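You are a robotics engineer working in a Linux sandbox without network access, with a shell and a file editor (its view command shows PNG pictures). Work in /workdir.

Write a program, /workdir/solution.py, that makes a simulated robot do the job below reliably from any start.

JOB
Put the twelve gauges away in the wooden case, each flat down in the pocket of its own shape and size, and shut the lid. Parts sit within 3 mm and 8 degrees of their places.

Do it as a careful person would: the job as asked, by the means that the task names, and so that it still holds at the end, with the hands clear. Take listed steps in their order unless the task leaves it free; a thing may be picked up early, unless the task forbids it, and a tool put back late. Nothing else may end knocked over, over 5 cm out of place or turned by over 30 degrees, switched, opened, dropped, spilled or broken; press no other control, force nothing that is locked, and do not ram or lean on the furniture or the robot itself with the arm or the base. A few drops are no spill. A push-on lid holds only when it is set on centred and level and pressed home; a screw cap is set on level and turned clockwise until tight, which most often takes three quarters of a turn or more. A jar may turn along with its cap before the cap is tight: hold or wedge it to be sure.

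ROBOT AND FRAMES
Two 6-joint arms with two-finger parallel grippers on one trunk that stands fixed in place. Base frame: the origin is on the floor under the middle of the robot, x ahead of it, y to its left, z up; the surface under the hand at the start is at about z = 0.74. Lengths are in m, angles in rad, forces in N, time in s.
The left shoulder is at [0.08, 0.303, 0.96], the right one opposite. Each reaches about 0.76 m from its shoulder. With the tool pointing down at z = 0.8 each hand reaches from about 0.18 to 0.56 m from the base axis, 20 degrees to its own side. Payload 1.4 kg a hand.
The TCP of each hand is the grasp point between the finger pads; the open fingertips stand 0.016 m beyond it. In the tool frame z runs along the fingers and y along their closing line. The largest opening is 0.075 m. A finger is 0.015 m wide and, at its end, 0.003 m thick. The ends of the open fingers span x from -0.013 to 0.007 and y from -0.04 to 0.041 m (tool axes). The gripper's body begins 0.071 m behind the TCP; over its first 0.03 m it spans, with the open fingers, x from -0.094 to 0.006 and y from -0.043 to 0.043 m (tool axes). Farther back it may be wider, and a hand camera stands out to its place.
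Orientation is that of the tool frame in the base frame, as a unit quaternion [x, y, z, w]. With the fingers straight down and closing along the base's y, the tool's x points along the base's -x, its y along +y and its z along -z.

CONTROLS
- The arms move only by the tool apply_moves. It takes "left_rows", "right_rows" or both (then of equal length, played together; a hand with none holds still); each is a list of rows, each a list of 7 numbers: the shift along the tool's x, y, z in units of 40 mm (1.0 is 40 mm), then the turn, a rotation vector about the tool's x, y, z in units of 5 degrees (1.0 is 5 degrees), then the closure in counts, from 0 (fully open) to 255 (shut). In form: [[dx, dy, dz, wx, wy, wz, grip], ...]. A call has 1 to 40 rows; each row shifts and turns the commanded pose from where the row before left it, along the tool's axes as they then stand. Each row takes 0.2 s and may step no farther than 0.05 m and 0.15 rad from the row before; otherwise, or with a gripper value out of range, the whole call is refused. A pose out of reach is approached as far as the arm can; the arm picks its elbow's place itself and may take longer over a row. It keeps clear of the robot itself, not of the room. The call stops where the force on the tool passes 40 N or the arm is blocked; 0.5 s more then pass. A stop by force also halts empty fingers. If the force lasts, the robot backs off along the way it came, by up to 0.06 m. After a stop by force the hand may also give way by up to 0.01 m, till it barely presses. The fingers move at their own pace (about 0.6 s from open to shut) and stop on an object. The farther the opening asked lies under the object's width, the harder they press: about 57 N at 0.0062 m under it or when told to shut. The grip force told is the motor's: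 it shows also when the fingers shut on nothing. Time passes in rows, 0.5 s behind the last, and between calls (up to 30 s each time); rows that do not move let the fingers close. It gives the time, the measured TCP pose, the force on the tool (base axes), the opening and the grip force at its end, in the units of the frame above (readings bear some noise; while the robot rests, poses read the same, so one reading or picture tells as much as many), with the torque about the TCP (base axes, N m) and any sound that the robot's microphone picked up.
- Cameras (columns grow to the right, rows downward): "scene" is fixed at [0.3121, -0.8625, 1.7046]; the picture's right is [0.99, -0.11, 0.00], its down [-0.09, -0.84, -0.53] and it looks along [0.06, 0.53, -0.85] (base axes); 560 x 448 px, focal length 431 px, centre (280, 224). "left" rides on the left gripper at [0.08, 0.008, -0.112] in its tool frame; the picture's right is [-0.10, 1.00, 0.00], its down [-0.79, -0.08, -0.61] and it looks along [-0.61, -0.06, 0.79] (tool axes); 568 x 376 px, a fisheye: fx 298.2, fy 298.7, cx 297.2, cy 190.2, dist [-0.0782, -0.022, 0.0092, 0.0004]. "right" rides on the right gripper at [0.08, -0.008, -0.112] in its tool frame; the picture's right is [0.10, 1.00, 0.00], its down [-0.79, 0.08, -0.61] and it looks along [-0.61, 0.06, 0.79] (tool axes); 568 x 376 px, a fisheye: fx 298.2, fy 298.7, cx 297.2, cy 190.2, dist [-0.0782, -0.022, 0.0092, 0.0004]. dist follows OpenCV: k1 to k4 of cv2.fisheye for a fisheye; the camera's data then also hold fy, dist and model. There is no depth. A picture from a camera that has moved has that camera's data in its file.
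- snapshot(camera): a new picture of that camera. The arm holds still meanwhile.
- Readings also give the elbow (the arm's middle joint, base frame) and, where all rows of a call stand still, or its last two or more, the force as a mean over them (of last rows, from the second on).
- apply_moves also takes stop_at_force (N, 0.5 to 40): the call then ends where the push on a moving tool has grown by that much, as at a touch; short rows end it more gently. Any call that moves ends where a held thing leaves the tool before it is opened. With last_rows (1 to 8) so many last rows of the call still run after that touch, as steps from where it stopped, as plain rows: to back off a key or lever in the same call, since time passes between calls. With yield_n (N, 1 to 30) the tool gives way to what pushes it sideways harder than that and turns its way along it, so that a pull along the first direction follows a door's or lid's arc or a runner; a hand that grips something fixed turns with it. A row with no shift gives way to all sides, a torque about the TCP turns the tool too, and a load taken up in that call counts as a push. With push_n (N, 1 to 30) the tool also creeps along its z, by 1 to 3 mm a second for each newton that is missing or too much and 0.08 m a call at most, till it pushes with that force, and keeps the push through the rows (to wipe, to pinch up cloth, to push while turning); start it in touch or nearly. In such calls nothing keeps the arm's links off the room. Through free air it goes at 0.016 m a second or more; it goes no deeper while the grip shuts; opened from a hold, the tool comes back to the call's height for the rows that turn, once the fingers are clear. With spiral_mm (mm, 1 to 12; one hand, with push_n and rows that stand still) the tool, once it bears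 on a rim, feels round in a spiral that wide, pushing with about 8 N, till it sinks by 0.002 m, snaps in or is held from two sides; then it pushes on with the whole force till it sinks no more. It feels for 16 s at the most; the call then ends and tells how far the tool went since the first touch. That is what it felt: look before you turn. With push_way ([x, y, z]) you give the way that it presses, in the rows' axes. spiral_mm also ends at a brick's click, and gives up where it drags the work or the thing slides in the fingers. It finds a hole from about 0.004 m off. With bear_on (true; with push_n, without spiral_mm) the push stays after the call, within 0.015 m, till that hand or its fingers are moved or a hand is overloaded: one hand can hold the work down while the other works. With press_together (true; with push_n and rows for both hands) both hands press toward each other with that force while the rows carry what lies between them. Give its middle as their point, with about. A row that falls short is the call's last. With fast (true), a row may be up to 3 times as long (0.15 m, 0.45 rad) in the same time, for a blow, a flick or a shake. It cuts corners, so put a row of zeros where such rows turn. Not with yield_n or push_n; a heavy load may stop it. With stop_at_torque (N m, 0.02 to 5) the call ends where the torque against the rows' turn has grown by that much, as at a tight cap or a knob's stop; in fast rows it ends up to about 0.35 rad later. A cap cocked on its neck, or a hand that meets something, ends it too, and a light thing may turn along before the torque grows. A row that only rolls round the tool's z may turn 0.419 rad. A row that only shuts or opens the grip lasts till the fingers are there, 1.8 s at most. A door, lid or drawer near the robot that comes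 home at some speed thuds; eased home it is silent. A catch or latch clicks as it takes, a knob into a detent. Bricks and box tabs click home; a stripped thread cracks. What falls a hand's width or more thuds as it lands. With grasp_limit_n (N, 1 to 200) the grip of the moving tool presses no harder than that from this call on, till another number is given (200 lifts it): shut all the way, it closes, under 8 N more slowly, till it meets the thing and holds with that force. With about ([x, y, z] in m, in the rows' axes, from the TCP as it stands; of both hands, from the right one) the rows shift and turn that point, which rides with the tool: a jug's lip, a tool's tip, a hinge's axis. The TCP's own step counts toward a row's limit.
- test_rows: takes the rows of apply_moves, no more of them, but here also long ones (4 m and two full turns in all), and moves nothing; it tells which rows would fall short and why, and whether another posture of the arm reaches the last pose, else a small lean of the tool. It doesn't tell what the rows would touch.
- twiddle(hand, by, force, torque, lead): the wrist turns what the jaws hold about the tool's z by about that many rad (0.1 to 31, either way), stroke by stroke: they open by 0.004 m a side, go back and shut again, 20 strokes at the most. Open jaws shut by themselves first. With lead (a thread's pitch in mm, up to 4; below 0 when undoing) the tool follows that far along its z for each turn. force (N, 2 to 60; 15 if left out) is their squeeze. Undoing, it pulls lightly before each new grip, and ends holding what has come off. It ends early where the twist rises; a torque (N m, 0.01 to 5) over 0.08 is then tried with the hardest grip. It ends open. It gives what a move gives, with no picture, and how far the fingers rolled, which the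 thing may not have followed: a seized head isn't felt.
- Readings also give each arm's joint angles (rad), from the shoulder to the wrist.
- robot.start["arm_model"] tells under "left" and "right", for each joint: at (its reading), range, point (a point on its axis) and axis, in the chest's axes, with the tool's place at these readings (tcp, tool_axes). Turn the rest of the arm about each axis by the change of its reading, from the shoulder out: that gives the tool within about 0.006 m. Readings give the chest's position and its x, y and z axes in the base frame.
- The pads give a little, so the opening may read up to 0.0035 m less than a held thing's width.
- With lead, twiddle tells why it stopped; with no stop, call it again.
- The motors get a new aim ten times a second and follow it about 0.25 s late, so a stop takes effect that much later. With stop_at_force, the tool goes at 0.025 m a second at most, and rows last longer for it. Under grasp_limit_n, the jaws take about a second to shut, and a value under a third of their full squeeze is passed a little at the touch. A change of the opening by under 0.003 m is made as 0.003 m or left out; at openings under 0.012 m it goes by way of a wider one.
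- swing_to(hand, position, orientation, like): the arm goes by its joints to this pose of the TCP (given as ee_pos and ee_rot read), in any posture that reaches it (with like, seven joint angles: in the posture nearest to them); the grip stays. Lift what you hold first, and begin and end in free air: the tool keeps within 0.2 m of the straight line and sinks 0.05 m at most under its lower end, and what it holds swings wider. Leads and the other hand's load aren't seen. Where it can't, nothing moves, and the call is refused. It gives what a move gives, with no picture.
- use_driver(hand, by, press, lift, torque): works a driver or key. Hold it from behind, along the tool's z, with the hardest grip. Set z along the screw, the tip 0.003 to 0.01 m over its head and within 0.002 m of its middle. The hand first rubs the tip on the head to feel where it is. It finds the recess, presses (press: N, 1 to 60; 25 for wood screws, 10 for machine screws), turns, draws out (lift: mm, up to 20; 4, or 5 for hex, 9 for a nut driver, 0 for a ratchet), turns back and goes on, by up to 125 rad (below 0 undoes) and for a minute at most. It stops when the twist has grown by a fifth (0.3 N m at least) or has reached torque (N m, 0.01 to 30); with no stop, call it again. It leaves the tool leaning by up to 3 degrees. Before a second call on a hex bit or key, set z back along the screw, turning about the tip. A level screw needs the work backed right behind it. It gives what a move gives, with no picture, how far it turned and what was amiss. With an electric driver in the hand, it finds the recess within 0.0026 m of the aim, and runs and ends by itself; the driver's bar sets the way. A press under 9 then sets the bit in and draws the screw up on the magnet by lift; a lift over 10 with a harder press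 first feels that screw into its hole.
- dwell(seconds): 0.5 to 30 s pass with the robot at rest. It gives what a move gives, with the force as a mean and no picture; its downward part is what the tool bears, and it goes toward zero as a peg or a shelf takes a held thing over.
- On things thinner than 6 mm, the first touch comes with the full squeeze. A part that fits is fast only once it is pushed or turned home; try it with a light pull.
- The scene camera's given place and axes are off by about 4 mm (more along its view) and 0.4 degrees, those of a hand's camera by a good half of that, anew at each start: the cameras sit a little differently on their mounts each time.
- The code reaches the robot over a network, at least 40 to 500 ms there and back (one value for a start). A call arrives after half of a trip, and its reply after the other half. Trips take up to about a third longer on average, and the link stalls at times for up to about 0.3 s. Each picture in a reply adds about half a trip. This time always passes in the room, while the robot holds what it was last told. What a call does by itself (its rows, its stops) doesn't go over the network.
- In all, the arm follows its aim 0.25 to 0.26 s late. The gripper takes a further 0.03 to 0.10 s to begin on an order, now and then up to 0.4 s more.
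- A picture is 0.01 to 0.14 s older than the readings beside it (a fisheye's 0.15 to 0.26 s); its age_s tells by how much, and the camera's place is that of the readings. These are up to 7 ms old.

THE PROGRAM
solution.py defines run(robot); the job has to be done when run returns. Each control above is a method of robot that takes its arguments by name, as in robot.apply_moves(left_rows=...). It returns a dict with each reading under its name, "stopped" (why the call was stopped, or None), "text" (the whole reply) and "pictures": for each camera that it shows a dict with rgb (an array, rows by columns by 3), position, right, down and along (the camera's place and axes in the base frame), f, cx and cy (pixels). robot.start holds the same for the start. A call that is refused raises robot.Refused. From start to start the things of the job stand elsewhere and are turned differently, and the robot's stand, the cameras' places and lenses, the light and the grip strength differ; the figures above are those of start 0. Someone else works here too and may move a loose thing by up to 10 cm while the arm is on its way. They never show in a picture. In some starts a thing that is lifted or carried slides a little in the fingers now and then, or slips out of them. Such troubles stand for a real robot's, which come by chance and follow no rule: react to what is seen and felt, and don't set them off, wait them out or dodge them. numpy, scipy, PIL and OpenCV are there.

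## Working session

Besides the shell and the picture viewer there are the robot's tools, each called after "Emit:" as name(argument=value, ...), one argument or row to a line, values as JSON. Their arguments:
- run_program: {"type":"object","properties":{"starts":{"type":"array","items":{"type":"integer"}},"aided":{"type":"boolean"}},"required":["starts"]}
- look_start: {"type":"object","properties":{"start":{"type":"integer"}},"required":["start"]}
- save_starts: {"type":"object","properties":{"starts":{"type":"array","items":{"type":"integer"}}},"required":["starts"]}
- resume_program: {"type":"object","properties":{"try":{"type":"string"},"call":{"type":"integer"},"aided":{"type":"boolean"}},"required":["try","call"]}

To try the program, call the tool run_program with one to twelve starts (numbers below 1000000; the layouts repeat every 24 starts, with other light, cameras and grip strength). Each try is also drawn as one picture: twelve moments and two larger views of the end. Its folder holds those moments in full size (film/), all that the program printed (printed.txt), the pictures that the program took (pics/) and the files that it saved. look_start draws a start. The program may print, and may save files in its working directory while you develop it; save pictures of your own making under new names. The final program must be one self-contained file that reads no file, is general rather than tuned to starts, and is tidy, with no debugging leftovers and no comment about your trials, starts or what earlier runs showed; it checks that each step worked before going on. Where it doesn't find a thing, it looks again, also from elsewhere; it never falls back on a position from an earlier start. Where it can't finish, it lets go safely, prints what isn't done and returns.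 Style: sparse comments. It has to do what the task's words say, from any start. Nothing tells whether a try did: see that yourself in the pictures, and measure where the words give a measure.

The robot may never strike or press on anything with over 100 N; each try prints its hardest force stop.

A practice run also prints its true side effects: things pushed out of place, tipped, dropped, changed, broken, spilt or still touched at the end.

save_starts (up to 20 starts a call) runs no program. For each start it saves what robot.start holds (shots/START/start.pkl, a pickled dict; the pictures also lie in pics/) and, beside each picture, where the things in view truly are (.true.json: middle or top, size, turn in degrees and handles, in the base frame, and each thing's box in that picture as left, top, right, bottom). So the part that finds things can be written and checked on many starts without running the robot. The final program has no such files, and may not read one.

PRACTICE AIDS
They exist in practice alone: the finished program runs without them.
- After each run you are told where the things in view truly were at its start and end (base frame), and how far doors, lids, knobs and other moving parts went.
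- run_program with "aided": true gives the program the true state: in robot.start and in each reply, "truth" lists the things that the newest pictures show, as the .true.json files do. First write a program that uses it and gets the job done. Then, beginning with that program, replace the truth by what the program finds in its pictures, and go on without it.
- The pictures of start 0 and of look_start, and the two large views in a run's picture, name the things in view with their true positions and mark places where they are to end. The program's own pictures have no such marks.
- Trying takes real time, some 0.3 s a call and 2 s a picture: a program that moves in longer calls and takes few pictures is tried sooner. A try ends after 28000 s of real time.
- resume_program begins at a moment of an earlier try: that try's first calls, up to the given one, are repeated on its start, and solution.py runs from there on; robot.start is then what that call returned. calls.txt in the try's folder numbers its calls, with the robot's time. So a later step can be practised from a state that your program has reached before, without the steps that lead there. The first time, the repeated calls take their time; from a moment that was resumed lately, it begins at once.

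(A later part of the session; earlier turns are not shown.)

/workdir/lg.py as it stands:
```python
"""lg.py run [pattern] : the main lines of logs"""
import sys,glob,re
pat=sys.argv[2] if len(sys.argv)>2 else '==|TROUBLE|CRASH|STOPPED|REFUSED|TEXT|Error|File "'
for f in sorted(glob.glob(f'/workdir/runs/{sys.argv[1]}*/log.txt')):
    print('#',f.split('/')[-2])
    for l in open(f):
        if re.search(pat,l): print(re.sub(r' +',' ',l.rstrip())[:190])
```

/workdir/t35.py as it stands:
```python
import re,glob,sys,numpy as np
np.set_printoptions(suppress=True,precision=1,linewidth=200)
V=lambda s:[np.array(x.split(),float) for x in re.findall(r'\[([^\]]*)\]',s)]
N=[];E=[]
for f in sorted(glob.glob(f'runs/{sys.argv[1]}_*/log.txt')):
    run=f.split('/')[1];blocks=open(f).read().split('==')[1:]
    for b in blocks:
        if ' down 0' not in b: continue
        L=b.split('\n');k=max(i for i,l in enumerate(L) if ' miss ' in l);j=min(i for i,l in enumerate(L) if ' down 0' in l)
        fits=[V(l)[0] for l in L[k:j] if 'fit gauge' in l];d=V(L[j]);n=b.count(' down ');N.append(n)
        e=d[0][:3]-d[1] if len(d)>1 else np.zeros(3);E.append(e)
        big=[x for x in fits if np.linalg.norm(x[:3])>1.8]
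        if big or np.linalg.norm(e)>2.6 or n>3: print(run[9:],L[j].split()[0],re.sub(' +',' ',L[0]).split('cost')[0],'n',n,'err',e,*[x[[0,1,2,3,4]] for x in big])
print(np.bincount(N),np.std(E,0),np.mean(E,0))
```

Emit:
run_program(
  starts=[56,64,67,55,58,60,61,66,68,69,59,51],
  aided=true,
)

```text
start 56: the program ran to its end; ended at 1185 s after 553 calls; force stops 0; side effects: none; picture: runs/017_start56/film.png
truly, at the start (base frame, m): gauge case middle [0.441, -0.092, 0.756], turned -171.0 degrees; long gauge block middle [0.65, 0.174, 0.752], turned 67.0 degrees; medium gauge block middle [0.451, -0.42, 0.752], turned 15.0 degrees; short gauge block middle [0.338, 0.274, 0.752], turned -168.0 degrees; vee block middle [0.665, -0.287, 0.754], turned 16.0 degrees; large ring gauge middle [0.467, -0.315, 0.752], turned 160.0 degrees; medium ring gauge middle [0.337, 0.211, 0.752], turned -163.0 degrees; small ring gauge middle [0.353, -0.322, 0.752], turned 29.0 degrees; hexagon gauge middle [0.653, 0.353, 0.752], turned -73.0 degrees; angle gauge middle [0.643, -0.371, 0.752], turned 22.0 degrees; large master sphere middle [0.453, 0.441, 0.761], turned -109.0 degrees; medium master sphere middle [0.273, 0.384, 0.757], turned -145.0 degrees; small master sphere middle [0.385, 0.367, 0.754], turned 91.0 degrees; gauge case lid middle [0.468, -0.261, 0.863], turned to 112.0 degrees (shut 0.0, open 112.0); sphere rest middle [0.53, 0.266, 0.746], turned -90.0 degrees
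truly, at the end (base frame, m): gauge case middle [0.442, -0.092, 0.756], turned -171.0 degrees; long gauge block middle [0.538, -0.008, 0.772], turned 9.0 degrees; medium gauge block middle [0.452, -0.022, 0.772], turned -171.0 degrees; short gauge block middle [0.386, -0.031, 0.772], turned -171.0 degrees; vee block middle [0.318, -0.047, 0.774], turned 9.0 degrees; large ring gauge middle [0.55, -0.07, 0.772], turned 110.0 degrees; medium ring gauge middle [0.467, -0.083, 0.772], turned -79.0 degrees; small ring gauge middle [0.395, -0.094, 0.772], turned 79.0 degrees; hexagon gauge middle [0.327, -0.11, 0.772], turned -171.0 degrees; angle gauge middle [0.336, -0.175, 0.772], turned -171.0 degrees; large master sphere middle [0.564, -0.141, 0.78], turned -150.0 degrees; medium master sphere middle [0.489, -0.155, 0.778], turned 136.0 degrees; small master sphere middle [0.415, -0.164, 0.776], turned 140.0 degrees; sphere rest middle [0.53, 0.266, 0.746], turned -90.0 degrees; gauge case lid middle [0.441, -0.091, 0.798], turned to -0.0 degrees (shut 0.0, open 112.0)
truly, parts that move: gauge case lid turns from 0 (shut) to 112 (open) degrees: 112 at the start, -0 to 112 on the way, -0 at the end
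All twelve gauges are in their pockets and the lid is shut.

start 64: the program ran to its end; ended at 968 s after 450 calls; force stops 0; side effects: none; picture: runs/017_start64/film.png
truly, at the start (base frame, m): gauge case middle [0.465, -0.148, 0.756], turned -92.0 degrees; long gauge block middle [0.416, 0.057, 0.752], turned -168.0 degrees; medium gauge block middle [0.362, -0.448, 0.752], turned -26.0 degrees; short gauge block middle [0.332, 0.102, 0.752], turned -113.0 degrees; vee block middle [0.548, -0.57, 0.754], turned 105.0 degrees; large ring gauge middle [0.639, -0.328, 0.752], turned 20.0 degrees; medium ring gauge middle [0.37, 0.286, 0.752], turned -67.0 degrees; small ring gauge middle [0.441, -0.439, 0.752], turned -173.0 degrees; hexagon gauge middle [0.513, 0.126, 0.752], turned -71.0 degrees; angle gauge middle [0.391, -0.605, 0.752], turned 2.0 degrees; large master sphere middle [0.674, 0.23, 0.761], turned -143.0 degrees; medium master sphere middle [0.426, 0.142, 0.757], turned 92.0 degrees; small master sphere middle [0.47, 0.269, 0.754], turned -133.0 degrees; gauge case lid middle [0.636, -0.154, 0.863], turned to 112.0 degrees (shut 0.0, open 112.0); sphere rest middle [0.58, 0.166, 0.746], turned -90.0 degrees
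truly, at the end (base frame, m): gauge case middle [0.466, -0.148, 0.756], turned -92.0 degrees; long gauge block middle [0.402, -0.038, 0.772], turned 88.0 degrees; medium gauge block middle [0.399, -0.123, 0.772], turned 88.0 degrees; short gauge block middle [0.395, -0.19, 0.772], turned -93.0 degrees; vee block middle [0.397, -0.262, 0.774], turned 88.0 degrees; large ring gauge middle [0.465, -0.035, 0.772], turned -84.0 degrees; medium ring gauge middle [0.461, -0.121, 0.772], turned -114.0 degrees; small ring gauge middle [0.459, -0.194, 0.772], turned -69.0 degrees; hexagon gauge middle [0.461, -0.264, 0.772], turned 148.0 degrees; angle gauge middle [0.527, -0.267, 0.772], turned -92.0 degrees; large master sphere middle [0.538, -0.039, 0.78], turned -175.0 degrees; medium master sphere middle [0.534, -0.115, 0.778], turned 174.0 degrees; small master sphere middle [0.532, -0.186, 0.776], turned -163.0 degrees; gauge case lid middle [0.465, -0.148, 0.798], turned to -0.0 degrees (shut 0.0, open 112.0)
truly, parts that move: gauge case lid turns from 0 (shut) to 112 (open) degrees: 112 at the start, -0 to 112 on the way, -0 at the end
All twelve gauges are in their pockets and the lid is shut.

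start 67: the program ran to its end; ended at 1255 s after 569 calls; force stops 0; side effects: none; picture: runs/017_start67/film.png
truly, at the start (base frame, m): gauge case middle [0.638, -0.336, 0.756], turned 96.0 degrees; long gauge block middle [0.335, 0.094, 0.752], turned -91.0 degrees; medium gauge block middle [0.532, -0.611, 0.752], turned 103.0 degrees; short gauge block middle [0.397, 0.056, 0.752], turned -38.0 degrees; vee block middle [0.363, -0.26, 0.754], turned 36.0 degrees; large ring gauge middle [0.455, -0.461, 0.752], turned -83.0 degrees; medium ring gauge middle [0.46, -0.051, 0.752], turned -77.0 degrees; small ring gauge middle [0.369, -0.694, 0.752], turned -89.0 degrees; hexagon gauge middle [0.352, -0.13, 0.752], turned -128.0 degrees; angle gauge middle [0.393, -0.587, 0.752], turned -142.0 degrees; large master sphere middle [0.533, 0.143, 0.761], turned 13.0 degrees; medium master sphere middle [0.713, 0.049, 0.757], turned 134.0 degrees; small master sphere middle [0.436, 0.145, 0.754], turned -115.0 degrees; gauge case lid middle [0.468, -0.353, 0.863], turned to 112.0 degrees (shut 0.0, open 112.0); display unit middle [0.467, 0.562, 0.762], turned -94.0 degrees; test ball middle [0.541, 0.562, 0.764], turned -90.0 degrees
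truly, at the end (base frame, m): gauge case middle [0.638, -0.336, 0.756], turned 96.0 degrees; long gauge block middle [0.717, -0.436, 0.772], turned -84.0 degrees; medium gauge block middle [0.708, -0.351, 0.772], turned 95.0 degrees; short gauge block middle [0.701, -0.284, 0.772], turned -84.0 degrees; vee block middle [0.69, -0.214, 0.774], turned 96.0 degrees; large ring gauge middle [0.654, -0.446, 0.772], turned -16.0 degrees; medium ring gauge middle [0.645, -0.361, 0.772], turned -126.0 degrees; small ring gauge middle [0.638, -0.289, 0.772], turned -56.0 degrees; hexagon gauge middle [0.626, -0.221, 0.772], turned -24.0 degrees; angle gauge middle [0.561, -0.227, 0.772], turned 96.0 degrees; large master sphere middle [0.58, -0.455, 0.78], turned 45.0 degrees; medium master sphere middle [0.572, -0.378, 0.778], turned 160.0 degrees; small master sphere middle [0.567, -0.308, 0.776], turned -56.0 degrees; gauge case lid middle [0.638, -0.336, 0.798], turned to -0.0 degrees (shut 0.0, open 112.0)
truly, parts that move: gauge case lid turns from 0 (shut) to 112 (open) degrees: 112 at the start, -0 to 112 on the way, -0 at the end
All twelve gauges are in their pockets and the lid is shut.

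start 55: the program ran to its end; ended at 923 s after 389 calls; force stops 0; side effects: none; picture: runs/017_start55/film.png
truly, at the start (base frame, m): gauge case middle [0.464, -0.075, 0.756], turned -100.0 degrees; long gauge block middle [0.325, 0.137, 0.752], turned -180.0 degrees; medium gauge block middle [0.518, -0.354, 0.752], turned -168.0 degrees; short gauge block middle [0.442, 0.382, 0.752], turned -101.0 degrees; vee block middle [0.262, -0.022, 0.754], turned 54.0 degrees; large ring gauge middle [0.401, -0.334, 0.752], turned 39.0 degrees; medium ring gauge middle [0.375, 0.253, 0.752], turned 41.0 degrees; small ring gauge middle [0.288, -0.414, 0.752], turned -58.0 degrees; hexagon gauge middle [0.297, 0.218, 0.752], turned 113.0 degrees; angle gauge middle [0.26, -0.232, 0.752], turned 19.0 degrees; large master sphere middle [0.369, 0.377, 0.761], turned 93.0 degrees; medium master sphere middle [0.224, 0.255, 0.757], turned -33.0 degrees; small master sphere middle [0.312, 0.333, 0.754], turned -107.0 degrees; sphere rest middle [0.48, 0.216, 0.746], turned -90.0 degrees
truly, at the end (base frame, m): gauge case middle [0.464, -0.075, 0.756], turned -100.0 degrees; long gauge block middle [0.417, 0.044, 0.772], turned 79.0 degrees; medium gauge block middle [0.401, -0.041, 0.772], turned -100.0 degrees; short gauge block middle [0.389, -0.106, 0.772], turned -101.0 degrees; vee block middle [0.38, -0.178, 0.774], turned 79.0 degrees; large ring gauge middle [0.479, 0.036, 0.772], turned -31.0 degrees; medium ring gauge middle [0.465, -0.049, 0.772], turned -91.0 degrees; small ring gauge middle [0.451, -0.119, 0.772], turned 51.0 degrees; hexagon gauge middle [0.442, -0.189, 0.772], turned 80.0 degrees; angle gauge middle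 [0.508, -0.201, 0.772], turned -100.0 degrees; large master sphere middle [0.552, 0.023, 0.78], turned -68.0 degrees; medium master sphere middle [0.539, -0.052, 0.778], turned 150.0 degrees; small master sphere middle [0.525, -0.124, 0.776], turned -141.0 degrees; sphere rest middle [0.48, 0.216, 0.746], turned -90.0 degrees; gauge case lid middle [0.463, -0.075, 0.798], turned to -0.0 degrees (shut 0.0, open 112.0)
truly, parts that move: gauge case lid turns from 0 (shut) to 112 (open) degrees: 112 at the start, -0 to 112 on the way, -0 at the end
All twelve gauges are in their pockets and the lid is shut.

start 58: the program ran to its end; ended at 1024 s after 425 calls; force stops 0; side effects: none; picture: runs/017_start58/film.png
truly, at the start (base frame, m): gauge case middle [0.338, 0.145, 0.756], turned -85.0 degrees; long gauge block middle [0.554, 0.467, 0.752], turned 94.0 degrees; medium gauge block middle [0.463, -0.112, 0.752], turned -159.0 degrees; short gauge block middle [0.326, 0.616, 0.752], turned 169.0 degrees; vee block middle [0.327, -0.107, 0.754], turned 47.0 degrees; large ring gauge middle [0.235, -0.109, 0.752], turned 39.0 degrees; medium ring gauge middle [0.207, 0.367, 0.752], turned -124.0 degrees; small ring gauge middle [0.35, -0.208, 0.752], turned 127.0 degrees; hexagon gauge middle [0.192, 0.554, 0.752], turned -25.0 degrees; angle gauge middle [0.465, -0.267, 0.752], turned -84.0 degrees; large master sphere middle [0.308, 0.464, 0.761], turned -160.0 degrees; medium master sphere middle [0.482, 0.595, 0.757], turned 71.0 degrees; small master sphere middle [0.622, 0.302, 0.754], turned 154.0 degrees; gauge case lid middle [0.508, 0.161, 0.863], turned to 112.0 degrees (shut 0.0, open 112.0); sphere rest middle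 [0.43, 0.466, 0.746], turned -90.0 degrees
truly, at the end (base frame, m): gauge case middle [0.338, 0.145, 0.756], turned -85.0 degrees; long gauge block middle [0.259, 0.246, 0.772], turned 95.0 degrees; medium gauge block middle [0.267, 0.16, 0.772], turned -85.0 degrees; short gauge block middle [0.274, 0.094, 0.772], turned 96.0 degrees; vee block middle [0.285, 0.023, 0.774], turned 95.0 degrees; large ring gauge middle [0.321, 0.256, 0.772], turned 0.0 degrees; medium ring gauge middle [0.331, 0.17, 0.772], turned -179.0 degrees; small ring gauge middle [0.338, 0.099, 0.772], turned 87.0 degrees; hexagon gauge middle [0.349, 0.029, 0.772], turned -144.0 degrees; angle gauge middle [0.415, 0.036, 0.772], turned -84.0 degrees; large master sphere middle [0.394, 0.264, 0.78], turned 70.0 degrees; medium master sphere middle [0.401, 0.187, 0.778], turned -55.0 degrees; small master sphere middle [0.409, 0.115, 0.776], turned 108.0 degrees; gauge case lid middle [0.337, 0.145, 0.798], turned to -0.0 degrees (shut 0.0, open 112.0); sphere rest middle [0.43, 0.466, 0.746], turned -90.0 degrees
truly, parts that move: gauge case lid turns from 0 (shut) to 112 (open) degrees: 112 at the start, -0 to 112 on the way, -0 at the end
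Not done: the lid is not shut

start 60: the program ran to its end; ended at 840 s after 384 calls; force stops 0; side effects: none; picture: runs/017_start60/film.png
truly, at the start (base frame, m): gauge case middle [0.479, -0.056, 0.756], turned -71.0 degrees; long gauge block middle [0.337, 0.359, 0.752], turned -161.0 degrees; medium gauge block middle [0.396, -0.377, 0.752], turned -135.0 degrees; short gauge block middle [0.497, 0.425, 0.752], turned -81.0 degrees; vee block middle [0.375, -0.462, 0.754], turned 153.0 degrees; large ring gauge middle [0.595, -0.336, 0.752], turned -133.0 degrees; medium ring gauge middle [0.26, 0.29, 0.752], turned 97.0 degrees; small ring gauge middle [0.303, -0.309, 0.752], turned -54.0 degrees; hexagon gauge middle [0.401, 0.272, 0.752], turned 41.0 degrees; angle gauge middle [0.287, -0.169, 0.752], turned 99.0 degrees; large master sphere middle [0.637, 0.25, 0.761], turned -143.0 degrees; medium master sphere middle [0.664, 0.395, 0.757], turned -163.0 degrees; small master sphere middle [0.423, 0.417, 0.754], turned -127.0 degrees; sphere rest middle [0.53, 0.266, 0.746], turned -90.0 degrees
truly, at the end (base frame, m): gauge case middle [0.46, -0.053, 0.756], turned -78.0 degrees; long gauge block middle [0.37, 0.039, 0.772], turned 102.0 degrees; medium gauge block middle [0.388, -0.046, 0.772], turned -78.0 degrees; short gauge block middle [0.403, -0.111, 0.772], turned 102.0 degrees; vee block middle [0.421, -0.18, 0.774], turned -78.0 degrees; large ring gauge middle [0.432, 0.056, 0.772], turned -77.0 degrees; medium ring gauge middle [0.45, -0.029, 0.772], turned -42.0 degrees; small ring gauge middle [0.465, -0.099, 0.772], turned 32.0 degrees; hexagon gauge middle [0.484, -0.167, 0.772], turned 41.0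 degrees; angle gauge middle [0.549, -0.152, 0.772], turned -77.0 degrees; large master sphere middle [0.503, 0.071, 0.78], turned 100.0 degrees; medium master sphere middle [0.519, -0.003, 0.778], turned 30.0 degrees; small master sphere middle [0.533, -0.074, 0.776], turned -157.0 degrees; sphere rest middle [0.53, 0.266, 0.746], turned -90.0 degrees; gauge case lid middle [0.459, -0.053, 0.798], turned to -0.0 degrees (shut 0.0, open 112.0)
truly, parts that move: gauge case lid turns from 0 (shut) to 112 (open) degrees: 112 at the start, -0 to 112 on the way, -0 at the end
All twelve gauges are in their pockets and the lid is shut.

start 61: the program ran to its end; ended at 1205 s after 496 calls; force stops 0; side effects: none; picture: runs/017_start61/film.png
truly, at the start (base frame, m): gauge case middle [0.427, 0.014, 0.756], turned -88.0 degrees; long gauge block middle [0.321, 0.366, 0.752], turned 24.0 degrees; medium gauge block middle [0.602, -0.141, 0.752], turned 162.0 degrees; short gauge block middle [0.362, 0.25, 0.752], turned -127.0 degrees; vee block middle [0.481, -0.291, 0.754], turned 176.0 degrees; large ring gauge middle [0.689, -0.173, 0.752], turned -140.0 degrees; medium ring gauge middle [0.643, 0.277, 0.752], turned 83.0 degrees; small ring gauge middle [0.372, -0.403, 0.752], turned 164.0 degrees; hexagon gauge middle [0.466, 0.334, 0.752], turned -161.0 degrees; angle gauge middle [0.55, -0.337, 0.752], turned -27.0 degrees; large master sphere middle [0.458, 0.261, 0.761], turned 179.0 degrees; medium master sphere middle [0.29, 0.289, 0.757], turned -84.0 degrees; small master sphere middle [0.334, 0.441, 0.754], turned 138.0 degrees; sphere rest middle [0.53, 0.316, 0.746], turned -90.0 degrees; gauge case lid middle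 [0.598, 0.018, 0.863], turned to 112.0 degrees (shut 0.0, open 112.0)
truly, at the end (base frame, m): gauge case middle [0.427, 0.014, 0.756], turned -89.0 degrees; long gauge block middle [0.356, 0.12, 0.772], turned -89.0 degrees; medium gauge block middle [0.359, 0.034, 0.772], turned -89.0 degrees; short gauge block middle [0.36, -0.033, 0.772], turned -88.0 degrees; vee block middle [0.367, -0.104, 0.774], turned -89.0 degrees; large ring gauge middle [0.42, 0.126, 0.772], turned -123.0 degrees; medium ring gauge middle [0.422, 0.04, 0.772], turned 39.0 degrees; small ring gauge middle [0.424, -0.033, 0.772], turned -89.0 degrees; hexagon gauge middle [0.431, -0.103, 0.772], turned -149.0 degrees; angle gauge middle [0.496, -0.101, 0.772], turned -88.0 degrees; large master sphere middle [0.491, 0.128, 0.78], turned 76.0 degrees; medium master sphere middle [0.493, 0.052, 0.778], turned 157.0 degrees; small master sphere middle [0.495, -0.02, 0.776], turned -41.0 degrees; sphere rest middle [0.53, 0.316, 0.746], turned -90.0 degrees
truly, parts that move: gauge case lid turns from 0 (shut) to 112 (open) degrees: 112 at the start, -0 to 112 on the way, -0 at the end
All twelve gauges are in their pockets and the lid is shut.

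start 66: the program ran to its end; ended at 1076 s after 455 calls; force stops 0; side effects: none; picture: runs/017_start66/film.png
truly, at the start (base frame, m): gauge case middle [0.465, 0.061, 0.756], turned -81.0 degrees; long gauge block middle [0.456, 0.343, 0.752], turned -3.0 degrees; medium gauge block middle [0.486, -0.279, 0.752], turned -13.0 degrees; short gauge block middle [0.35, 0.528, 0.752], turned 73.0 degrees; vee block middle [0.398, -0.214, 0.754], turned -127.0 degrees; large ring gauge middle [0.598, -0.205, 0.752], turned 21.0 degrees; medium ring gauge middle [0.341, 0.433, 0.752], turned 156.0 degrees; small ring gauge middle [0.508, -0.202, 0.752], turned -102.0 degrees; hexagon gauge middle [0.542, 0.5, 0.752], turned 75.0 degrees; angle gauge middle [0.358, -0.366, 0.752], turned 111.0 degrees; large master sphere middle [0.365, 0.292, 0.761], turned 105.0 degrees; medium master sphere middle [0.504, 0.351, 0.757], turned -51.0 degrees; small master sphere middle [0.409, 0.498, 0.754], turned -64.0 degrees; sphere rest middle [0.565, 0.344, 0.746], turned -103.0 degrees
truly, at the end (base frame, m): gauge case middle [0.465, 0.061, 0.756], turned -81.0 degrees; long gauge block middle [0.38, 0.157, 0.772], turned -80.0 degrees; medium gauge block middle [0.395, 0.072, 0.772], turned 99.0 degrees; short gauge block middle [0.405, 0.005, 0.772], turned 99.0 degrees; vee block middle [0.42, -0.064, 0.774], turned -81.0 degrees; large ring gauge middle [0.442, 0.171, 0.772], turned 60.0 degrees; medium ring gauge middle [0.456, 0.086, 0.772], turned 31.0 degrees; small ring gauge middle [0.468, 0.015, 0.772], turned 87.0 degrees; hexagon gauge middle [0.484, -0.054, 0.772], turned -141.0 degrees; angle gauge middle [0.549, -0.042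, 0.772], turned -81.0 degrees; large master sphere middle [0.512, 0.183, 0.78], turned 9.0 degrees; medium master sphere middle [0.527, 0.107, 0.778], turned -170.0 degrees; small master sphere middle [0.538, 0.036, 0.776], turned 125.0 degrees; sphere rest middle [0.565, 0.344, 0.746], turned -103.0 degrees; gauge case lid middle [0.464, 0.061, 0.798], turned to -0.0 degrees (shut 0.0, open 112.0)
truly, parts that move: gauge case lid turns from 0 (shut) to 112 (open) degrees: 112 at the start, -0 to 112 on the way, -0 at the end
All twelve gauges are in their pockets and the lid is shut.

start 68: the program ran to its end; ended at 1000 s after 458 calls; force stops 0; side effects: none; picture: runs/017_start68/film.png
truly, at the start (base frame, m): gauge case middle [0.429, -0.08, 0.756], turned -100.0 degrees; long gauge block middle [0.618, 0.189, 0.752], turned -42.0 degrees; medium gauge block middle [0.452, -0.436, 0.752], turned -176.0 degrees; short gauge block middle [0.294, 0.167, 0.752], turned -109.0 degrees; vee block middle [0.39, -0.318, 0.754], turned -57.0 degrees; large ring gauge middle [0.431, -0.571, 0.752], turned -24.0 degrees; medium ring gauge middle [0.286, 0.247, 0.752], turned 111.0 degrees; small ring gauge middle [0.632, -0.24, 0.752], turned -65.0 degrees; hexagon gauge middle [0.359, 0.22, 0.752], turned 167.0 degrees; angle gauge middle [0.257, -0.098, 0.752], turned 83.0 degrees; large master sphere middle [0.521, 0.222, 0.773], turned -93.0 degrees; medium master sphere middle [0.618, 0.34, 0.757], turned -151.0 degrees; small master sphere middle [0.464, 0.356, 0.754], turned 6.0 degrees; sphere rest middle [0.541, 0.219, 0.746], turned -89.0 degrees; gauge case lid middle [0.598, -0.11, 0.863], turned to 112.0 degrees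 (shut 0.0, open 112.0)
truly, at the end (base frame, m): gauge case middle [0.429, -0.08, 0.756], turned -100.0 degrees; long gauge block middle [0.381, 0.038, 0.772], turned -100.0 degrees; medium gauge block middle [0.366, -0.046, 0.772], turned -100.0 degrees; short gauge block middle [0.354, -0.112, 0.772], turned 79.0 degrees; vee block middle [0.345, -0.183, 0.774], turned 80.0 degrees; large ring gauge middle [0.444, 0.031, 0.772], turned -110.0 degrees; medium ring gauge middle [0.429, -0.053, 0.772], turned -20.0 degrees; small ring gauge middle [0.416, -0.125, 0.772], turned 15.0 degrees; hexagon gauge middle [0.408, -0.194, 0.772], turned 80.0 degrees; angle gauge middle [0.474, -0.206, 0.772], turned -100.0 degrees; large master sphere middle [0.516, 0.019, 0.78], turned 136.0 degrees; medium master sphere middle [0.503, -0.056, 0.778], turned 60.0 degrees; small master sphere middle [0.49, -0.128, 0.776], turned -33.0 degrees; gauge case lid middle [0.429, -0.08, 0.798], turned to -0.0 degrees (shut 0.0, open 112.0); sphere rest middle [0.541, 0.219, 0.746], turned -89.0 degrees
truly, parts that move: gauge case lid turns from 0 (shut) to 112 (open) degrees: 112 at the start, -0 to 112 on the way, -0 at the end
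All twelve gauges are in their pockets and the lid is shut.

start 69: the program ran to its end; ended at 1323 s after 580 calls; force stops 0; side effects: none; picture: runs/017_start69/film.png
truly, at the start (base frame, m): gauge case middle [0.634, -0.007, 0.756], turned 175.0 degrees; long gauge block middle [0.393, 0.223, 0.752], turned 4.0 degrees; medium gauge block middle [0.53, -0.173, 0.752], turned 145.0 degrees; short gauge block middle [0.393, 0.291, 0.752], turned 15.0 degrees; vee block middle [0.456, -0.346, 0.754], turned -52.0 degrees; large ring gauge middle [0.605, -0.339, 0.752], turned -177.0 degrees; medium ring gauge middle [0.547, 0.431, 0.752], turned -99.0 degrees; small ring gauge middle [0.329, -0.271, 0.752], turned -161.0 degrees; hexagon gauge middle [0.337, 0.362, 0.752], turned -177.0 degrees; angle gauge middle [0.332, -0.154, 0.752], turned -23.0 degrees; large master sphere middle [0.48, 0.315, 0.761], turned 97.0 degrees; medium master sphere middle [0.473, 0.392, 0.757], turned -25.0 degrees; small master sphere middle [0.334, 0.155, 0.754], turned -37.0 degrees; sphere rest middle [0.58, 0.266, 0.746], turned -90.0 degrees; gauge case lid middle [0.618, -0.177, 0.863], turned to 112.0 degrees (shut 0.0, open 112.0)
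truly, at the end (base frame, m): gauge case middle [0.628, -0.007, 0.756], turned 175.0 degrees; long gauge block middle [0.741, 0.053, 0.772], turned -5.0 degrees; medium gauge block middle [0.655, 0.06, 0.772], turned 175.0 degrees; short gauge block middle [0.589, 0.065, 0.772], turned -5.0 degrees; vee block middle [0.518, 0.067, 0.774], turned -5.0 degrees; large ring gauge middle [0.74, -0.01, 0.772], turned -133.0 degrees; medium ring gauge middle [0.654, -0.003, 0.772], turned -15.0 degrees; small ring gauge middle [0.584, 0.002, 0.772], turned 164.0 degrees; hexagon gauge middle [0.513, 0.003, 0.772], turned -125.0 degrees; angle gauge middle [0.506, -0.063, 0.772], turned 175.0 degrees; large master sphere middle [0.734, -0.083, 0.78], turned 43.0 degrees; medium master sphere middle [0.657, -0.077, 0.778], turned -147.0 degrees; small master sphere middle [0.587, -0.073, 0.776], turned 147.0 degrees; sphere rest middle [0.58, 0.266, 0.746], turned -90.0 degrees
truly, parts that move: gauge case lid turns from 0 (shut) to 112 (open) degrees: 112 at the start, -0 to 112 on the way, -0 at the end
All twelve gauges are in their pockets and the lid is shut.

start 59: the program ran to its end; ended at 1037 s after 438 calls; force stops 0; side effects: none; picture: runs/017_start59/film.png
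truly, at the start (base frame, m): gauge case middle [0.381, -0.102, 0.756], turned -83.0 degrees; long gauge block middle [0.289, 0.244, 0.752], turned 114.0 degrees; medium gauge block middle [0.348, -0.336, 0.752], turned 51.0 degrees; short gauge block middle [0.408, 0.12, 0.752], turned -175.0 degrees; vee block middle [0.404, -0.443, 0.754], turned 32.0 degrees; large ring gauge middle [0.672, -0.369, 0.752], turned -88.0 degrees; medium ring gauge middle [0.416, 0.233, 0.752], turned 53.0 degrees; small ring gauge middle [0.582, -0.152, 0.752], turned 16.0 degrees; hexagon gauge middle [0.636, 0.286, 0.752], turned 178.0 degrees; angle gauge middle [0.274, -0.393, 0.752], turned -93.0 degrees; large master sphere middle [0.294, 0.128, 0.761], turned -74.0 degrees; medium master sphere middle [0.616, 0.034, 0.757], turned -153.0 degrees; small master sphere middle [0.476, 0.338, 0.754], turned -72.0 degrees; gauge case lid middle [0.551, -0.082, 0.863], turned to 112.0 degrees (shut 0.0, open 112.0); sphere rest middle [0.53, 0.216, 0.746], turned -90.0 degrees
truly, at the end (base frame, m): gauge case middle [0.381, -0.102, 0.756], turned -83.0 degrees; long gauge block middle [0.3, -0.002, 0.772], turned 97.0 degrees; medium gauge block middle [0.31, -0.087, 0.772], turned 97.0 degrees; short gauge block middle [0.319, -0.154, 0.772], turned 97.0 degrees; vee block middle [0.331, -0.224, 0.774], turned 97.0 degrees; large ring gauge middle [0.363, 0.01, 0.772], turned -37.0 degrees; medium ring gauge middle [0.373, -0.076, 0.772], turned -60.0 degrees; small ring gauge middle [0.381, -0.148, 0.772], turned 153.0 degrees; hexagon gauge middle [0.395, -0.216, 0.772], turned 97.0 degrees; angle gauge middle [0.461, -0.209, 0.772], turned -84.0 degrees; large master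 sphere middle [0.436, 0.017, 0.78], turned -127.0 degrees; medium master sphere middle [0.445, -0.057, 0.778], turned 113.0 degrees; small master sphere middle [0.454, -0.13, 0.776], turned -126.0 degrees; gauge case lid middle [0.38, -0.102, 0.798], turned to -0.0 degrees (shut 0.0, open 112.0); sphere rest middle [0.53, 0.216, 0.746], turned -90.0 degrees
truly, parts that move: gauge case lid turns from 0 (shut) to 112 (open) degrees: 112 at the start, -0 to 112 on the way, -0 at the end
All twelve gauges are in their pockets and the lid is shut.

start 51: the program ran to its end; ended at 1150 s after 522 calls; force stops 1, the hardest at 40 N; side effects: none; picture: runs/017_start51/film.png
truly, at the start (base frame, m): gauge case middle [0.352, -0.049, 0.756], turned -89.0 degrees; long gauge block middle [0.59, 0.149, 0.752], turned 25.0 degrees; medium gauge block middle [0.37, -0.3, 0.752], turned 118.0 degrees; short gauge block middle [0.404, 0.297, 0.752], turned -103.0 degrees; vee block middle [0.232, -0.315, 0.754], turned -23.0 degrees; large ring gauge middle [0.307, -0.45, 0.752], turned 23.0 degrees; medium ring gauge middle [0.245, 0.419, 0.752], turned -122.0 degrees; small ring gauge middle [0.405, -0.392, 0.752], turned 177.0 degrees; hexagon gauge middle [0.255, 0.233, 0.752], turned -79.0 degrees; angle gauge middle [0.533, -0.154, 0.752], turned -163.0 degrees; large master sphere middle [0.401, 0.207, 0.761], turned 21.0 degrees; medium master sphere middle [0.521, 0.08, 0.757], turned 104.0 degrees; small master sphere middle [0.522, 0.15, 0.754], turned 57.0 degrees; sphere rest middle [0.48, 0.266, 0.746], turned -90.0 degrees; gauge case lid middle [0.523, -0.047, 0.863], turned to 112.0 degrees (shut 0.0, open 112.0)
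truly, at the end (base frame, m): gauge case middle [0.352, -0.049, 0.756], turned -89.0 degrees; long gauge block middle [0.283, 0.059, 0.772], turned 91.0 degrees; medium gauge block middle [0.284, -0.028, 0.772], turned -89.0 degrees; short gauge block middle [0.285, -0.095, 0.772], turned -89.0 degrees; vee block middle [0.289, -0.166, 0.774], turned 91.0 degrees; large ring gauge middle [0.347, 0.064, 0.772], turned 38.0 degrees; medium ring gauge middle [0.346, -0.022, 0.772], turned 103.0 degrees; small ring gauge middle [0.348, -0.094, 0.772], turned -123.0 degrees; hexagon gauge middle [0.354, -0.165, 0.772], turned 31.0 degrees; angle gauge middle [0.419, -0.163, 0.772], turned -89.0 degrees; large master sphere middle [0.418, 0.065, 0.78], turned -70.0 degrees; medium master sphere middle [0.419, -0.011, 0.778], turned 15.0 degrees; small master sphere middle [0.42, -0.083, 0.776], turned -169.0 degrees; sphere rest middle [0.48, 0.266, 0.746], turned -90.0 degrees; gauge case lid middle [0.352, -0.049, 0.798], turned to -0.0 degrees (shut 0.0, open 112.0)
truly, parts that move: gauge case lid turns from 0 (shut) to 112 (open) degrees: 112 at the start, -0 to 112 on the way, -0 at the end
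All twelve gauges are in their pockets and the lid is shut.
```

```bash
cd /workdir; python3 lg.py 017 'TROUBLE|STOPPED|CRASH|REFUSED|TEXT|== seek|turn over' | cut -c1-170; python3 t35.py 017 | tail -1; grep -h "ends" runs/017_*/log.txt | sed 's/.*\[//;s/\]//' | awk '{print $2}' | sort -n | head -20 | tr '\n' ' '; grep -v settle runs/017_start58/log.txt | awk '$1>850' | cut -c1-150 | tail -50
```

```text
# 017_start51
 149.1 TEXT heard: thud
 386.2 STOPPED call 164 stopped in row 12 (right hand): the force on the tool passed its limit at 40 N (the readings are from after the stop); the commanded pose is now t
 394.5 TROUBLE stopped in row 12 (right hand): the force on the tool passed its limit @prepare>clear_the_way>swing>stroke>lead>follow>send
1088.7 TEXT heard: thud
1090.5 TEXT left hand out of reach, approached as far as the arm can: row 1 (row 1: the arm would meet the robot's body; short by 0.004 m and 0.035 rad)
1099.5 TROUBLE out of reach @<lambda>>swing>stroke>lead>follow>send
# 017_start55
 640.6 TROUBLE something holds the hand up @<lambda>>stow>transfer>pick>take>close_in
 653.4 TROUBLE the vee block is not where it was @<lambda>>stow>transfer>pick>take
# 017_start56
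 110.2 STOPPED call 40 stopped in row 6 (right hand): the held thing left the tool; the commanded pose is now the measured one
 111.0 TROUBLE stopped in row 6 (right hand): the held thing left the tool; the comma @prepare>clear_the_way>transfer>set_down>carry_to>go>travel>send
 115.5 == seek vee block (np.float64(1.0), array([-3.4, 2.3, 0. ]))
 282.9 STOPPED call 115 stopped in row 7 (left hand): the held thing left the tool; the commanded pose is now the measured one
 283.7 TROUBLE stopped in row 7 (left hand): the held thing left the tool; the comman @<lambda>>stow>transfer>insert>carry_to>go>travel>send
 288.7 == seek long gauge block False
 292.5 == seek long gauge block False
# 017_start58
# 017_start59
 64.7 TEXT heard: thud
1020.2 STOPPED call 428 stopped in row 34 (right hand): the held thing left the tool; the commanded pose is now the measured one
1020.2 TEXT heard: thud
1030.8 TROUBLE stopped in row 34 (right hand): the held thing left the tool; the comm @<lambda>>swing>stroke>lead>follow>send
# 017_start60
 40.3 TROUBLE the case has not come any nearer to its goal @prepare>stroke
 56.9 TROUBLE the angle gauge is not where it was @<lambda>>stow>transfer>pick>take
 823.5 TEXT right hand out of reach, approached as far as the arm can: row 5 (row 5: the arm would meet the robot's body; short by 0.007 m and 0.0 rad)
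# 017_start61
 383.7 TROUBLE the angle gauge is not where it was @<lambda>>stow>transfer>pick>take
1128.0 STOPPED call 465 stopped in row 1 (left hand): the held thing left the tool; the commanded pose is now the measured one
1138.7 TROUBLE stopped in row 1 (left hand): the held thing left the tool; the comman @<lambda>>swing>stroke>lead>follow>send
# 017_start64
 131.2 TEXT right hand out of reach, approached as far as the arm can: row 7 (row 7: the arm would meet the robot's body; short by 0.004 m and 0.0 rad)
 156.7 TROUBLE the large ring gauge is not where it was @prepare>clear_the_way>transfer>pick>take
 960.3 TEXT right hand out of reach, approached as far as the arm can: row 7 (row 7: the arm would meet the robot's body; short by 0.003 m and 0.0 rad)
# 017_start66
 44.9 TROUBLE the angle gauge is not where it was @<lambda>>stow>transfer>pick>take
 525.6 TROUBLE something holds the hand up @<lambda>>stow>transfer>pick>take>close_in
 533.0 TROUBLE the vee block is not where it was @<lambda>>stow>transfer>pick>take
# 017_start67
 404.5 TROUBLE the hand does not get to its place @<lambda>>stow>transfer>pick>take>close_in
 941.0 TROUBLE something holds the hand up @<lambda>>stow>transfer>pick>take>close_in
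1234.1 TEXT heard: thud
# 017_start68
 70.7 STOPPED call 19 stopped in row 35 (right hand): the held thing left the tool; the commanded pose is now the measured one
 70.7 TEXT heard: thud
 80.4 TROUBLE stopped in row 35 (right hand): the held thing left the tool; the comm @prepare>clear_the_way>swing>stroke>lead>follow>send
 808.1 TROUBLE the small master sphere is not to be seen @<lambda>>stow>transfer>pick>take
 814.9 == seek small master sphere (np.float64(1.0), array([-1.7, 2.8, 0. ]))
 984.0 TEXT heard: thud
# 017_start69
 591.2 STOPPED call 243 stopped in row 10 (left hand): the arm was blocked; the commanded pose is now the measured one
 596.3 STOPPED call 245 stopped in row 15 (left hand): the arm was blocked; the commanded pose is now the measured one
 601.4 STOPPED call 247 stopped in row 15 (left hand): the arm was blocked; the commanded pose is now the measured one
 606.3 STOPPED call 249 stopped in row 14 (left hand): the arm was blocked; the commanded pose is now the measured one
 633.1 STOPPED call 267 stopped in row 10 (left hand): the arm was blocked; the commanded pose is now the measured one
 638.3 STOPPED call 269 stopped in row 15 (left hand): the arm was blocked; the commanded pose is now the measured one
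 643.0 STOPPED call 271 stopped in row 13 (left hand): the arm was blocked; the commanded pose is now the measured one
 647.8 STOPPED call 273 stopped in row 13 (left hand): the arm was blocked; the commanded pose is now the measured one
1314.7 TEXT heard: thud
[  0 124  12   3   2   2   0   0   1] [0.9 0.9 1.1] [ 0.1 -0.  -0.4]
-12.3 -4.1 -3.6 4.2 8. 8.2 9.1 9.1 10.4 10.9 10.9 11.6 12.2 12.4 12.4 13.4 13.5 13.5 13.8 13.9  893.7 == lid left [4.7 0. ] 0.0 [  -0. -195.   58.]
 893.7     ends [24.5 50.1]
 898.9    pic 89 left call 360
 898.9      fit lid 66/130 [-1.   4.2 -0.6 19.8  0.2  3.8]
 906.3    pic 90 left call 363
 906.3      fit lid 66/121 [-1.6  0.8  0.1 -0.7  2.  -3.5]
 906.3   miss [ 0.2  0.7  0.1  2.9  3.7 -1.7]
 913.4   short -0.2808325229784169 0.0
 921.0    pic 91 scene call 371
 921.0      fit lid 105/158 [  0.5  -0.5   0.1 -90.    0.1   2.9]
 925.0    pic 92 left call 374
 925.0      fit lid 58/127 [ 0.4 -1.2  1.1  7.6 -1.7 -4.4]
 925.0 == lid left [4.7 0. ] 0.0 [  -0. -195.   58.]
 925.0     ends [24.  50.1]
 930.3    pic 93 left call 377
 930.3      fit lid 71/132 [-0.1  4.2 -0.8 21.6 -1.3  2. ]
 937.4    pic 94 left call 380
 937.4      fit lid 60/120 [-1.6  1.   0.1 -0.8  1.4 -2.7]
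 937.4   miss [ 0.1  0.8 -0.5  1.   5.3 -1.9]
 944.5   short -0.3750212626542554 0.0
 952.2    pic 95 scene call 388
 952.2      fit lid 105/157 [  0.5  -0.3   0.2 -90.5   0.    3.5]
 956.4    pic 96 left call 391
 956.4      fit lid 57/126 [ 0.5 -1.8  1.1  7.8 -1.3 -4.8]
 956.4 == lid left [4.7 0. ] 0.0 [  -0. -195.   58.]
 956.4     ends [23.3 50.1]
 961.8    pic 97 left call 394
 961.8      fit lid 74/132 [-0.2  4.6 -0.7 21.9 -1.6  1.6]
 969.1    pic 98 left call 397
 969.1      fit lid 60/120 [-1.5  0.8  0.3 -1.2  1.7 -3.1]
 969.1   miss [0.  1.  0.3 0.8 4.8 0.2]
 976.4   short -0.4190804386124095 0.0
 983.9    pic 99 scene call 405
 983.9      fit lid 107/158 [  0.5  -0.2   0.1 -90.7   0.    3.6]
 986.6    pic 100 left call 407
 986.6      fit lid 55/127 [ 0.3 -1.9  1.3  8.4 -0.9 -4.3]
 986.6 == lid left [4.7 0. ] 0.0 [  -0. -195.   58.]
 986.6     ends [23.5 50.1]
 992.1    pic 101 left call 410
 992.1      fit lid 75/132 [-0.1  4.6 -0.7 21.5 -1.5  1. ]
 999.3    pic 102 left call 413
 999.3      fit lid 62/119 [-1.7  0.9 -0.1 -0.9  1.9 -2.4]
 999.3   miss [1.1 1.3 0.2 0.9 4.9 0. ]
1006.4   short -0.25992019436096897 0.0
1014.0    pic 103 scene call 421
1014.0      fit lid 105/158 [  0.5  -0.2   0.1 -90.7  -0.    3.4]
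1018.2    pic 104 left call 424
1018.2      fit lid 57/127 [-0.1 -1.8  0.9  8.4 -0.6 -3.7]
1018.2     ends [24.3 59.8]
1023.6 == end 12 4.668612922110004 cpu 74 mem 156/2388 extra 0 !sr 13mm 1deg
```

```bash
cd /workdir && cat lv.py; grep -v settle runs/017_start58/log.txt | awk '$1>790 && $1<894' | cut -c1-150; python3 lv.py 017_start58 91 92 93 94
```

```text
"""lv.py run k.. : pictures with the believed lid (after case fit)"""
from dv import *
ims=[]
for a in sys.argv[1:]:
    if '_' in a: run=a;continue
    S,p=load(run,int(a));ok=S.track_case(p);im=p.rgb.clip(0,255).astype(np.uint8)[...,::-1].copy();cv2.putText(im,run+' '+a+' case %s'%ok,(4,14),0,.45,(0,255,255))
    P=S.belief.pose('lid')
    for q in p.pixels(carry(P,lid_edges((inv(P)@p.pose)[:3,3])[:,:3])): cv2.circle(im,np.round(q).astype(int),1,(0,255,0),-1)
    ims.append(im)
mont(ims,min(3,len(ims)),'v/m.png')
 797.5    pic 80 left call 320
 797.5      fit case 59/60 [ 0.1 -0.1  0.  -0.1 -0.6 -0.3]
 797.5   SITS large master sphere 1.00 32 [-0.8 -1.  -0.5 -1.1 -0.1 -0. ] [-1.7 -1.8  0.1]
 797.5 == lid left [111.9   0. ] 0.05 [   0.  -229.    16.5]
 797.5     ends [16.8 30.6]
 817.0    pic 81 left call 325
 817.0      fit lid 87/106 [  1.    0.5  -0.5 -19.9   1.4  -0.6]
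 824.1    pic 82 left call 328
 824.1      fit lid 77/105 [ 0.3 -0.1  0.2  4.1  0.7  0.5]
 824.1   miss [-2.2  2.7 -2.1  3.1 -6.2 -6.4]
 847.1   short -1.4871216891153314 0.0495
 855.5    pic 83 scene call 338
 855.5      fit lid 112/188 [ -9.7  -8.1   0.1 -83.1   0.    1.3]
 859.6    pic 84 left call 341
 859.6 == lid left [4.7 0. ] 0.0 [  -0. -195.   58.]
 859.6     ends [13.9 50.1]
 869.4    pic 85 left call 344
 869.4      fit lid 68/130 [-3.5  4.8  0.2 23.8  3.4  2.1]
 876.6    pic 86 left call 347
 876.6      fit lid 65/119 [-2.1  0.4  0.2  0.4  3.5 -6.2]
 876.6   miss [ 1.3  1.4  0.2 -0.   6.4  2. ]
 883.6   short -0.3854427985599268 0.0
 891.1    pic 87 scene call 355
 891.1      fit lid 104/158 [  0.4  -1.9   0.1 -90.4   0.    0.7]
 893.7    pic 88 left call 357
 893.7      fit lid 56/126 [ 0.9 -0.7  1.7 10.7 -2.8 -4.9]
 893.7 == lid left [4.7 0. ] 0.0 [  -0. -195.   58.]
 893.7     ends [24.5 50.1]
```

View /workdir/v/m.png

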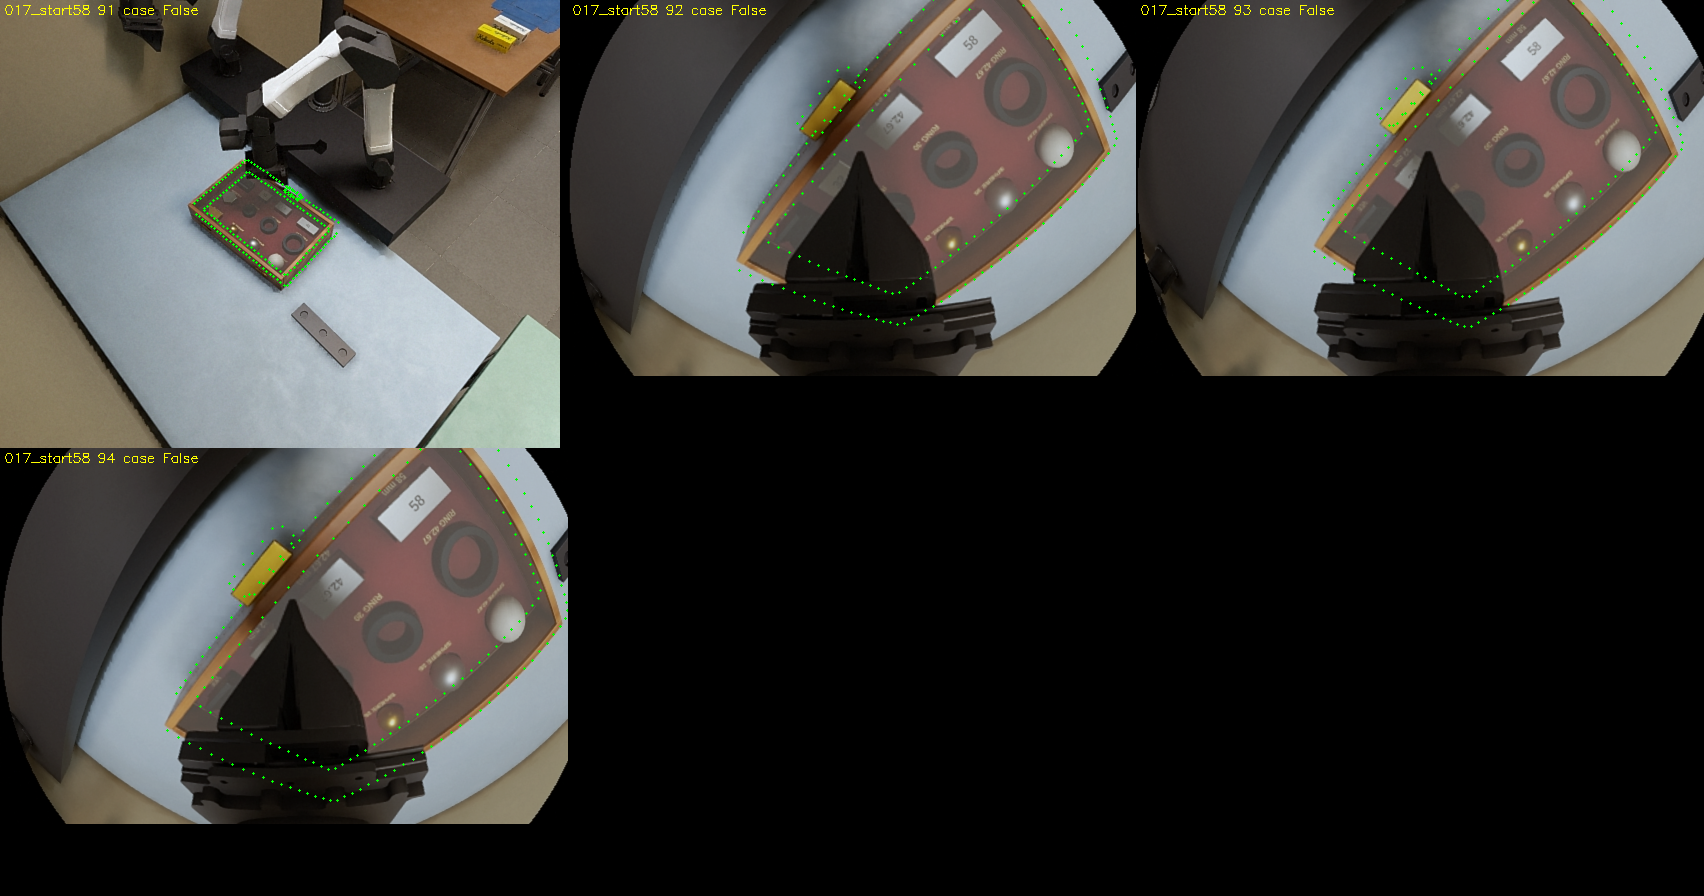

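```bash
cd /workdir && (awk '$1>615 && $1<668' runs/017_start55/log.txt; echo; awk '$1>500 && $1<545' runs/017_start66/log.txt; echo; awk '$1>915 && $1<950' runs/017_start67/log.txt) | grep -v settle | cut -c1-150; grep -B2 -E "ends \[ *[-0-9.]+ +-" runs/017_*/log.txt | cut -c1-170
```

```text
 616.2     ends [58.   9.1]
 622.5    pic 66 right call 268
 622.5      fit case 103/120 [-4.5 -1.2  0.2  0.   9.6  4.5]
 622.5      fit gauge 32/36 [ 0.2 -0.2 -0.1 -0.3 -0.1 -5.4]
 629.4    pic 67 right call 271
 629.4      fit case 92/101 [-2.6 -0.4 -1.1 -1.8  5.7  3.2]
 629.4   miss [  3.6   7.3  13.9 -11.3  27.4  -5.7]
 635.0    pic 68 right call 274
 635.0      fit case 67/74 [-0.6 -0.1 -0.1 -0.4  2.5 -0.6]
 635.0   miss [ -3.3   4.2   7.6 -10.7  -4.4   0.6]
 640.6    pic 69 right call 277
 640.6      fit case 57/62 [-0.6 -0.2 -0.2 -1.1  2.7 -0.8]
 640.6   miss [-3.6  0.9  6.2  5.  -8.6  1.8]
 640.6 TROUBLE something holds the hand up @<lambda>>stow>transfer>pick>take>close_in
 644.6 == vee block right tilt -4 cost 2.9 None cpu 44 mem 174/2207 extra 1 !vb 24mm 16deg
 644.6     ends [35.9 33.6]
 653.4    pic 70 right call 282
 653.4      fit case 39/39 [-2.4  0.8  1.9  2.4  5.9  0.1]
 653.4 TROUBLE the vee block is not where it was @<lambda>>stow>transfer>pick>take
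 655.2 == small master sphere left tilt 0 cost 4.5 None cpu 46 mem 204/2155 extra 1
 655.2     ends [32.5 59.8]
 660.6     ends [62.9 32.5]
 664.9    pic 71 left call 287
 664.9      fit case 64/71 [ 0.3 -3.  -4.1 -6.9  4.4 -3.4]
 664.9      fit gauge 22/32 [ 0.4 -0.9 -0.3 -0.4 -0.2 -0. ]

 501.1     ends [61.4  9.1]
 507.0    pic 51 right call 206
 507.0      fit case 72/84 [-0.6 -3.3 -0.9 -7.8  0.1  3.7]
 507.0      fit gauge 24/34 [ 0.4 -0.4  0.1 -0.2  0.1 20.5]
 514.1    pic 52 right call 209
 514.1   miss [  4.6   9.4  12.7 -28.4  32.8  -2.7]
 520.0    pic 53 right call 212
 520.0   miss [ -2.8   2.1   6.7 -10.9  -3.    7.3]
 525.6    pic 54 right call 215
 525.6   miss [-1.9  2.4  5.7 -4.8 -1.3  7.1]
 525.6 TROUBLE something holds the hand up @<lambda>>stow>transfer>pick>take>close_in
 529.5 == vee block right tilt -8 cost 2.8 None cpu 36 mem 186/2157 extra 0 !vb 21mm 19deg
 529.5     ends [33.9 36.8]
 533.0    pic 55 right call 220
 533.0      fit case 47/54 [ 0.   0.8  0.7  2.3 -0.3 -0.5]
 533.0 TROUBLE the vee block is not where it was @<lambda>>stow>transfer>pick>take
 534.9 == medium gauge block right tilt 4 cost 3.0 None cpu 36 mem 204/2177 extra 0
 534.9     ends [28.8 40.2]
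 542.1    pic 56 right call 224
 542.1      fit case 42/62 [ 1.2 -1.6 -3.  -5.9 -1.8 -0.6]
 542.1      fit gauge 27/32 [ 0.2 -0.3  0.3  0.6 -0.  23.9]

 920.2     pushed [-3.7  3.1]
 922.2     pushed [-0.9  2.3]
 924.2     pushed [-0.4  1.8]
 925.3    pic 100 right call 419
 925.3      fit case 66/73 [-0.4 -0.1 -0.8 -0.   0.  -0.6]
 925.3   down 1 [ -1.5  -1.    3.7 -20.   21.7  -0.5] [ 0.5 -0.8  0. ] False 0.99 [-1.1 -1.6]
 932.1    pic 101 right call 425
 932.1      fit case 76/86 [-0.7  1.8  1.1  4.9  2.  -0.6]
 932.1   SITS angle gauge 0.79 24 [-0.5 -0.8 -0.1 -0.  -0.   6. ] [ 0.5 -0.8  0. ]
 932.1 == small master sphere right tilt 0 cost 3.1 None cpu 69 mem 192/2372 extra 0
 932.1     ends [20.8 31.3]
 941.0    pic 102 right call 428
 941.0      fit gauge 32/32 [-0.2  0.   0.1  0.1 -0.1  0.1]
 941.0 TROUBLE something holds the hand up @<lambda>>stow>transfer>pick>take>close_in
 945.2 == small master sphere right tilt 0 cost 4.9 None cpu 71 mem 203/2430 extra 0
 945.2     ends [43.4 31.3]
runs/017_start59/log.txt- 645.5 == short gauge block left tilt -12 cost 2.5 None cpu 57 mem 165/2067 extra 1
runs/017_start59/log.txt- 645.5     ends [33.9 59.8]
runs/017_start59/log.txt: 649.7     ends [ 58.8 -12.3]
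--
runs/017_start59/log.txt- 840.3   SITS small master sphere 1.00 24 [ 1.4  1.   0.3  0.1 -0.   0. ] [ 0.7  1.  -0.1]
runs/017_start59/log.txt- 840.3 == medium master sphere left tilt 0 cost 5.7 None cpu 66 mem 135/2201 extra 1
runs/017_start59/log.txt: 840.3     ends [30.  -3.6]
--
runs/017_start61/log.txt- 274.2 == large ring gauge right tilt 36 cost 8.0 None cpu 43 mem 136/2379 extra 2 !ag 21mm 1deg
runs/017_start61/log.txt- 274.2     ends [27.  59.8]
runs/017_start61/log.txt: 284.7     ends [57.1 -4.1]
```

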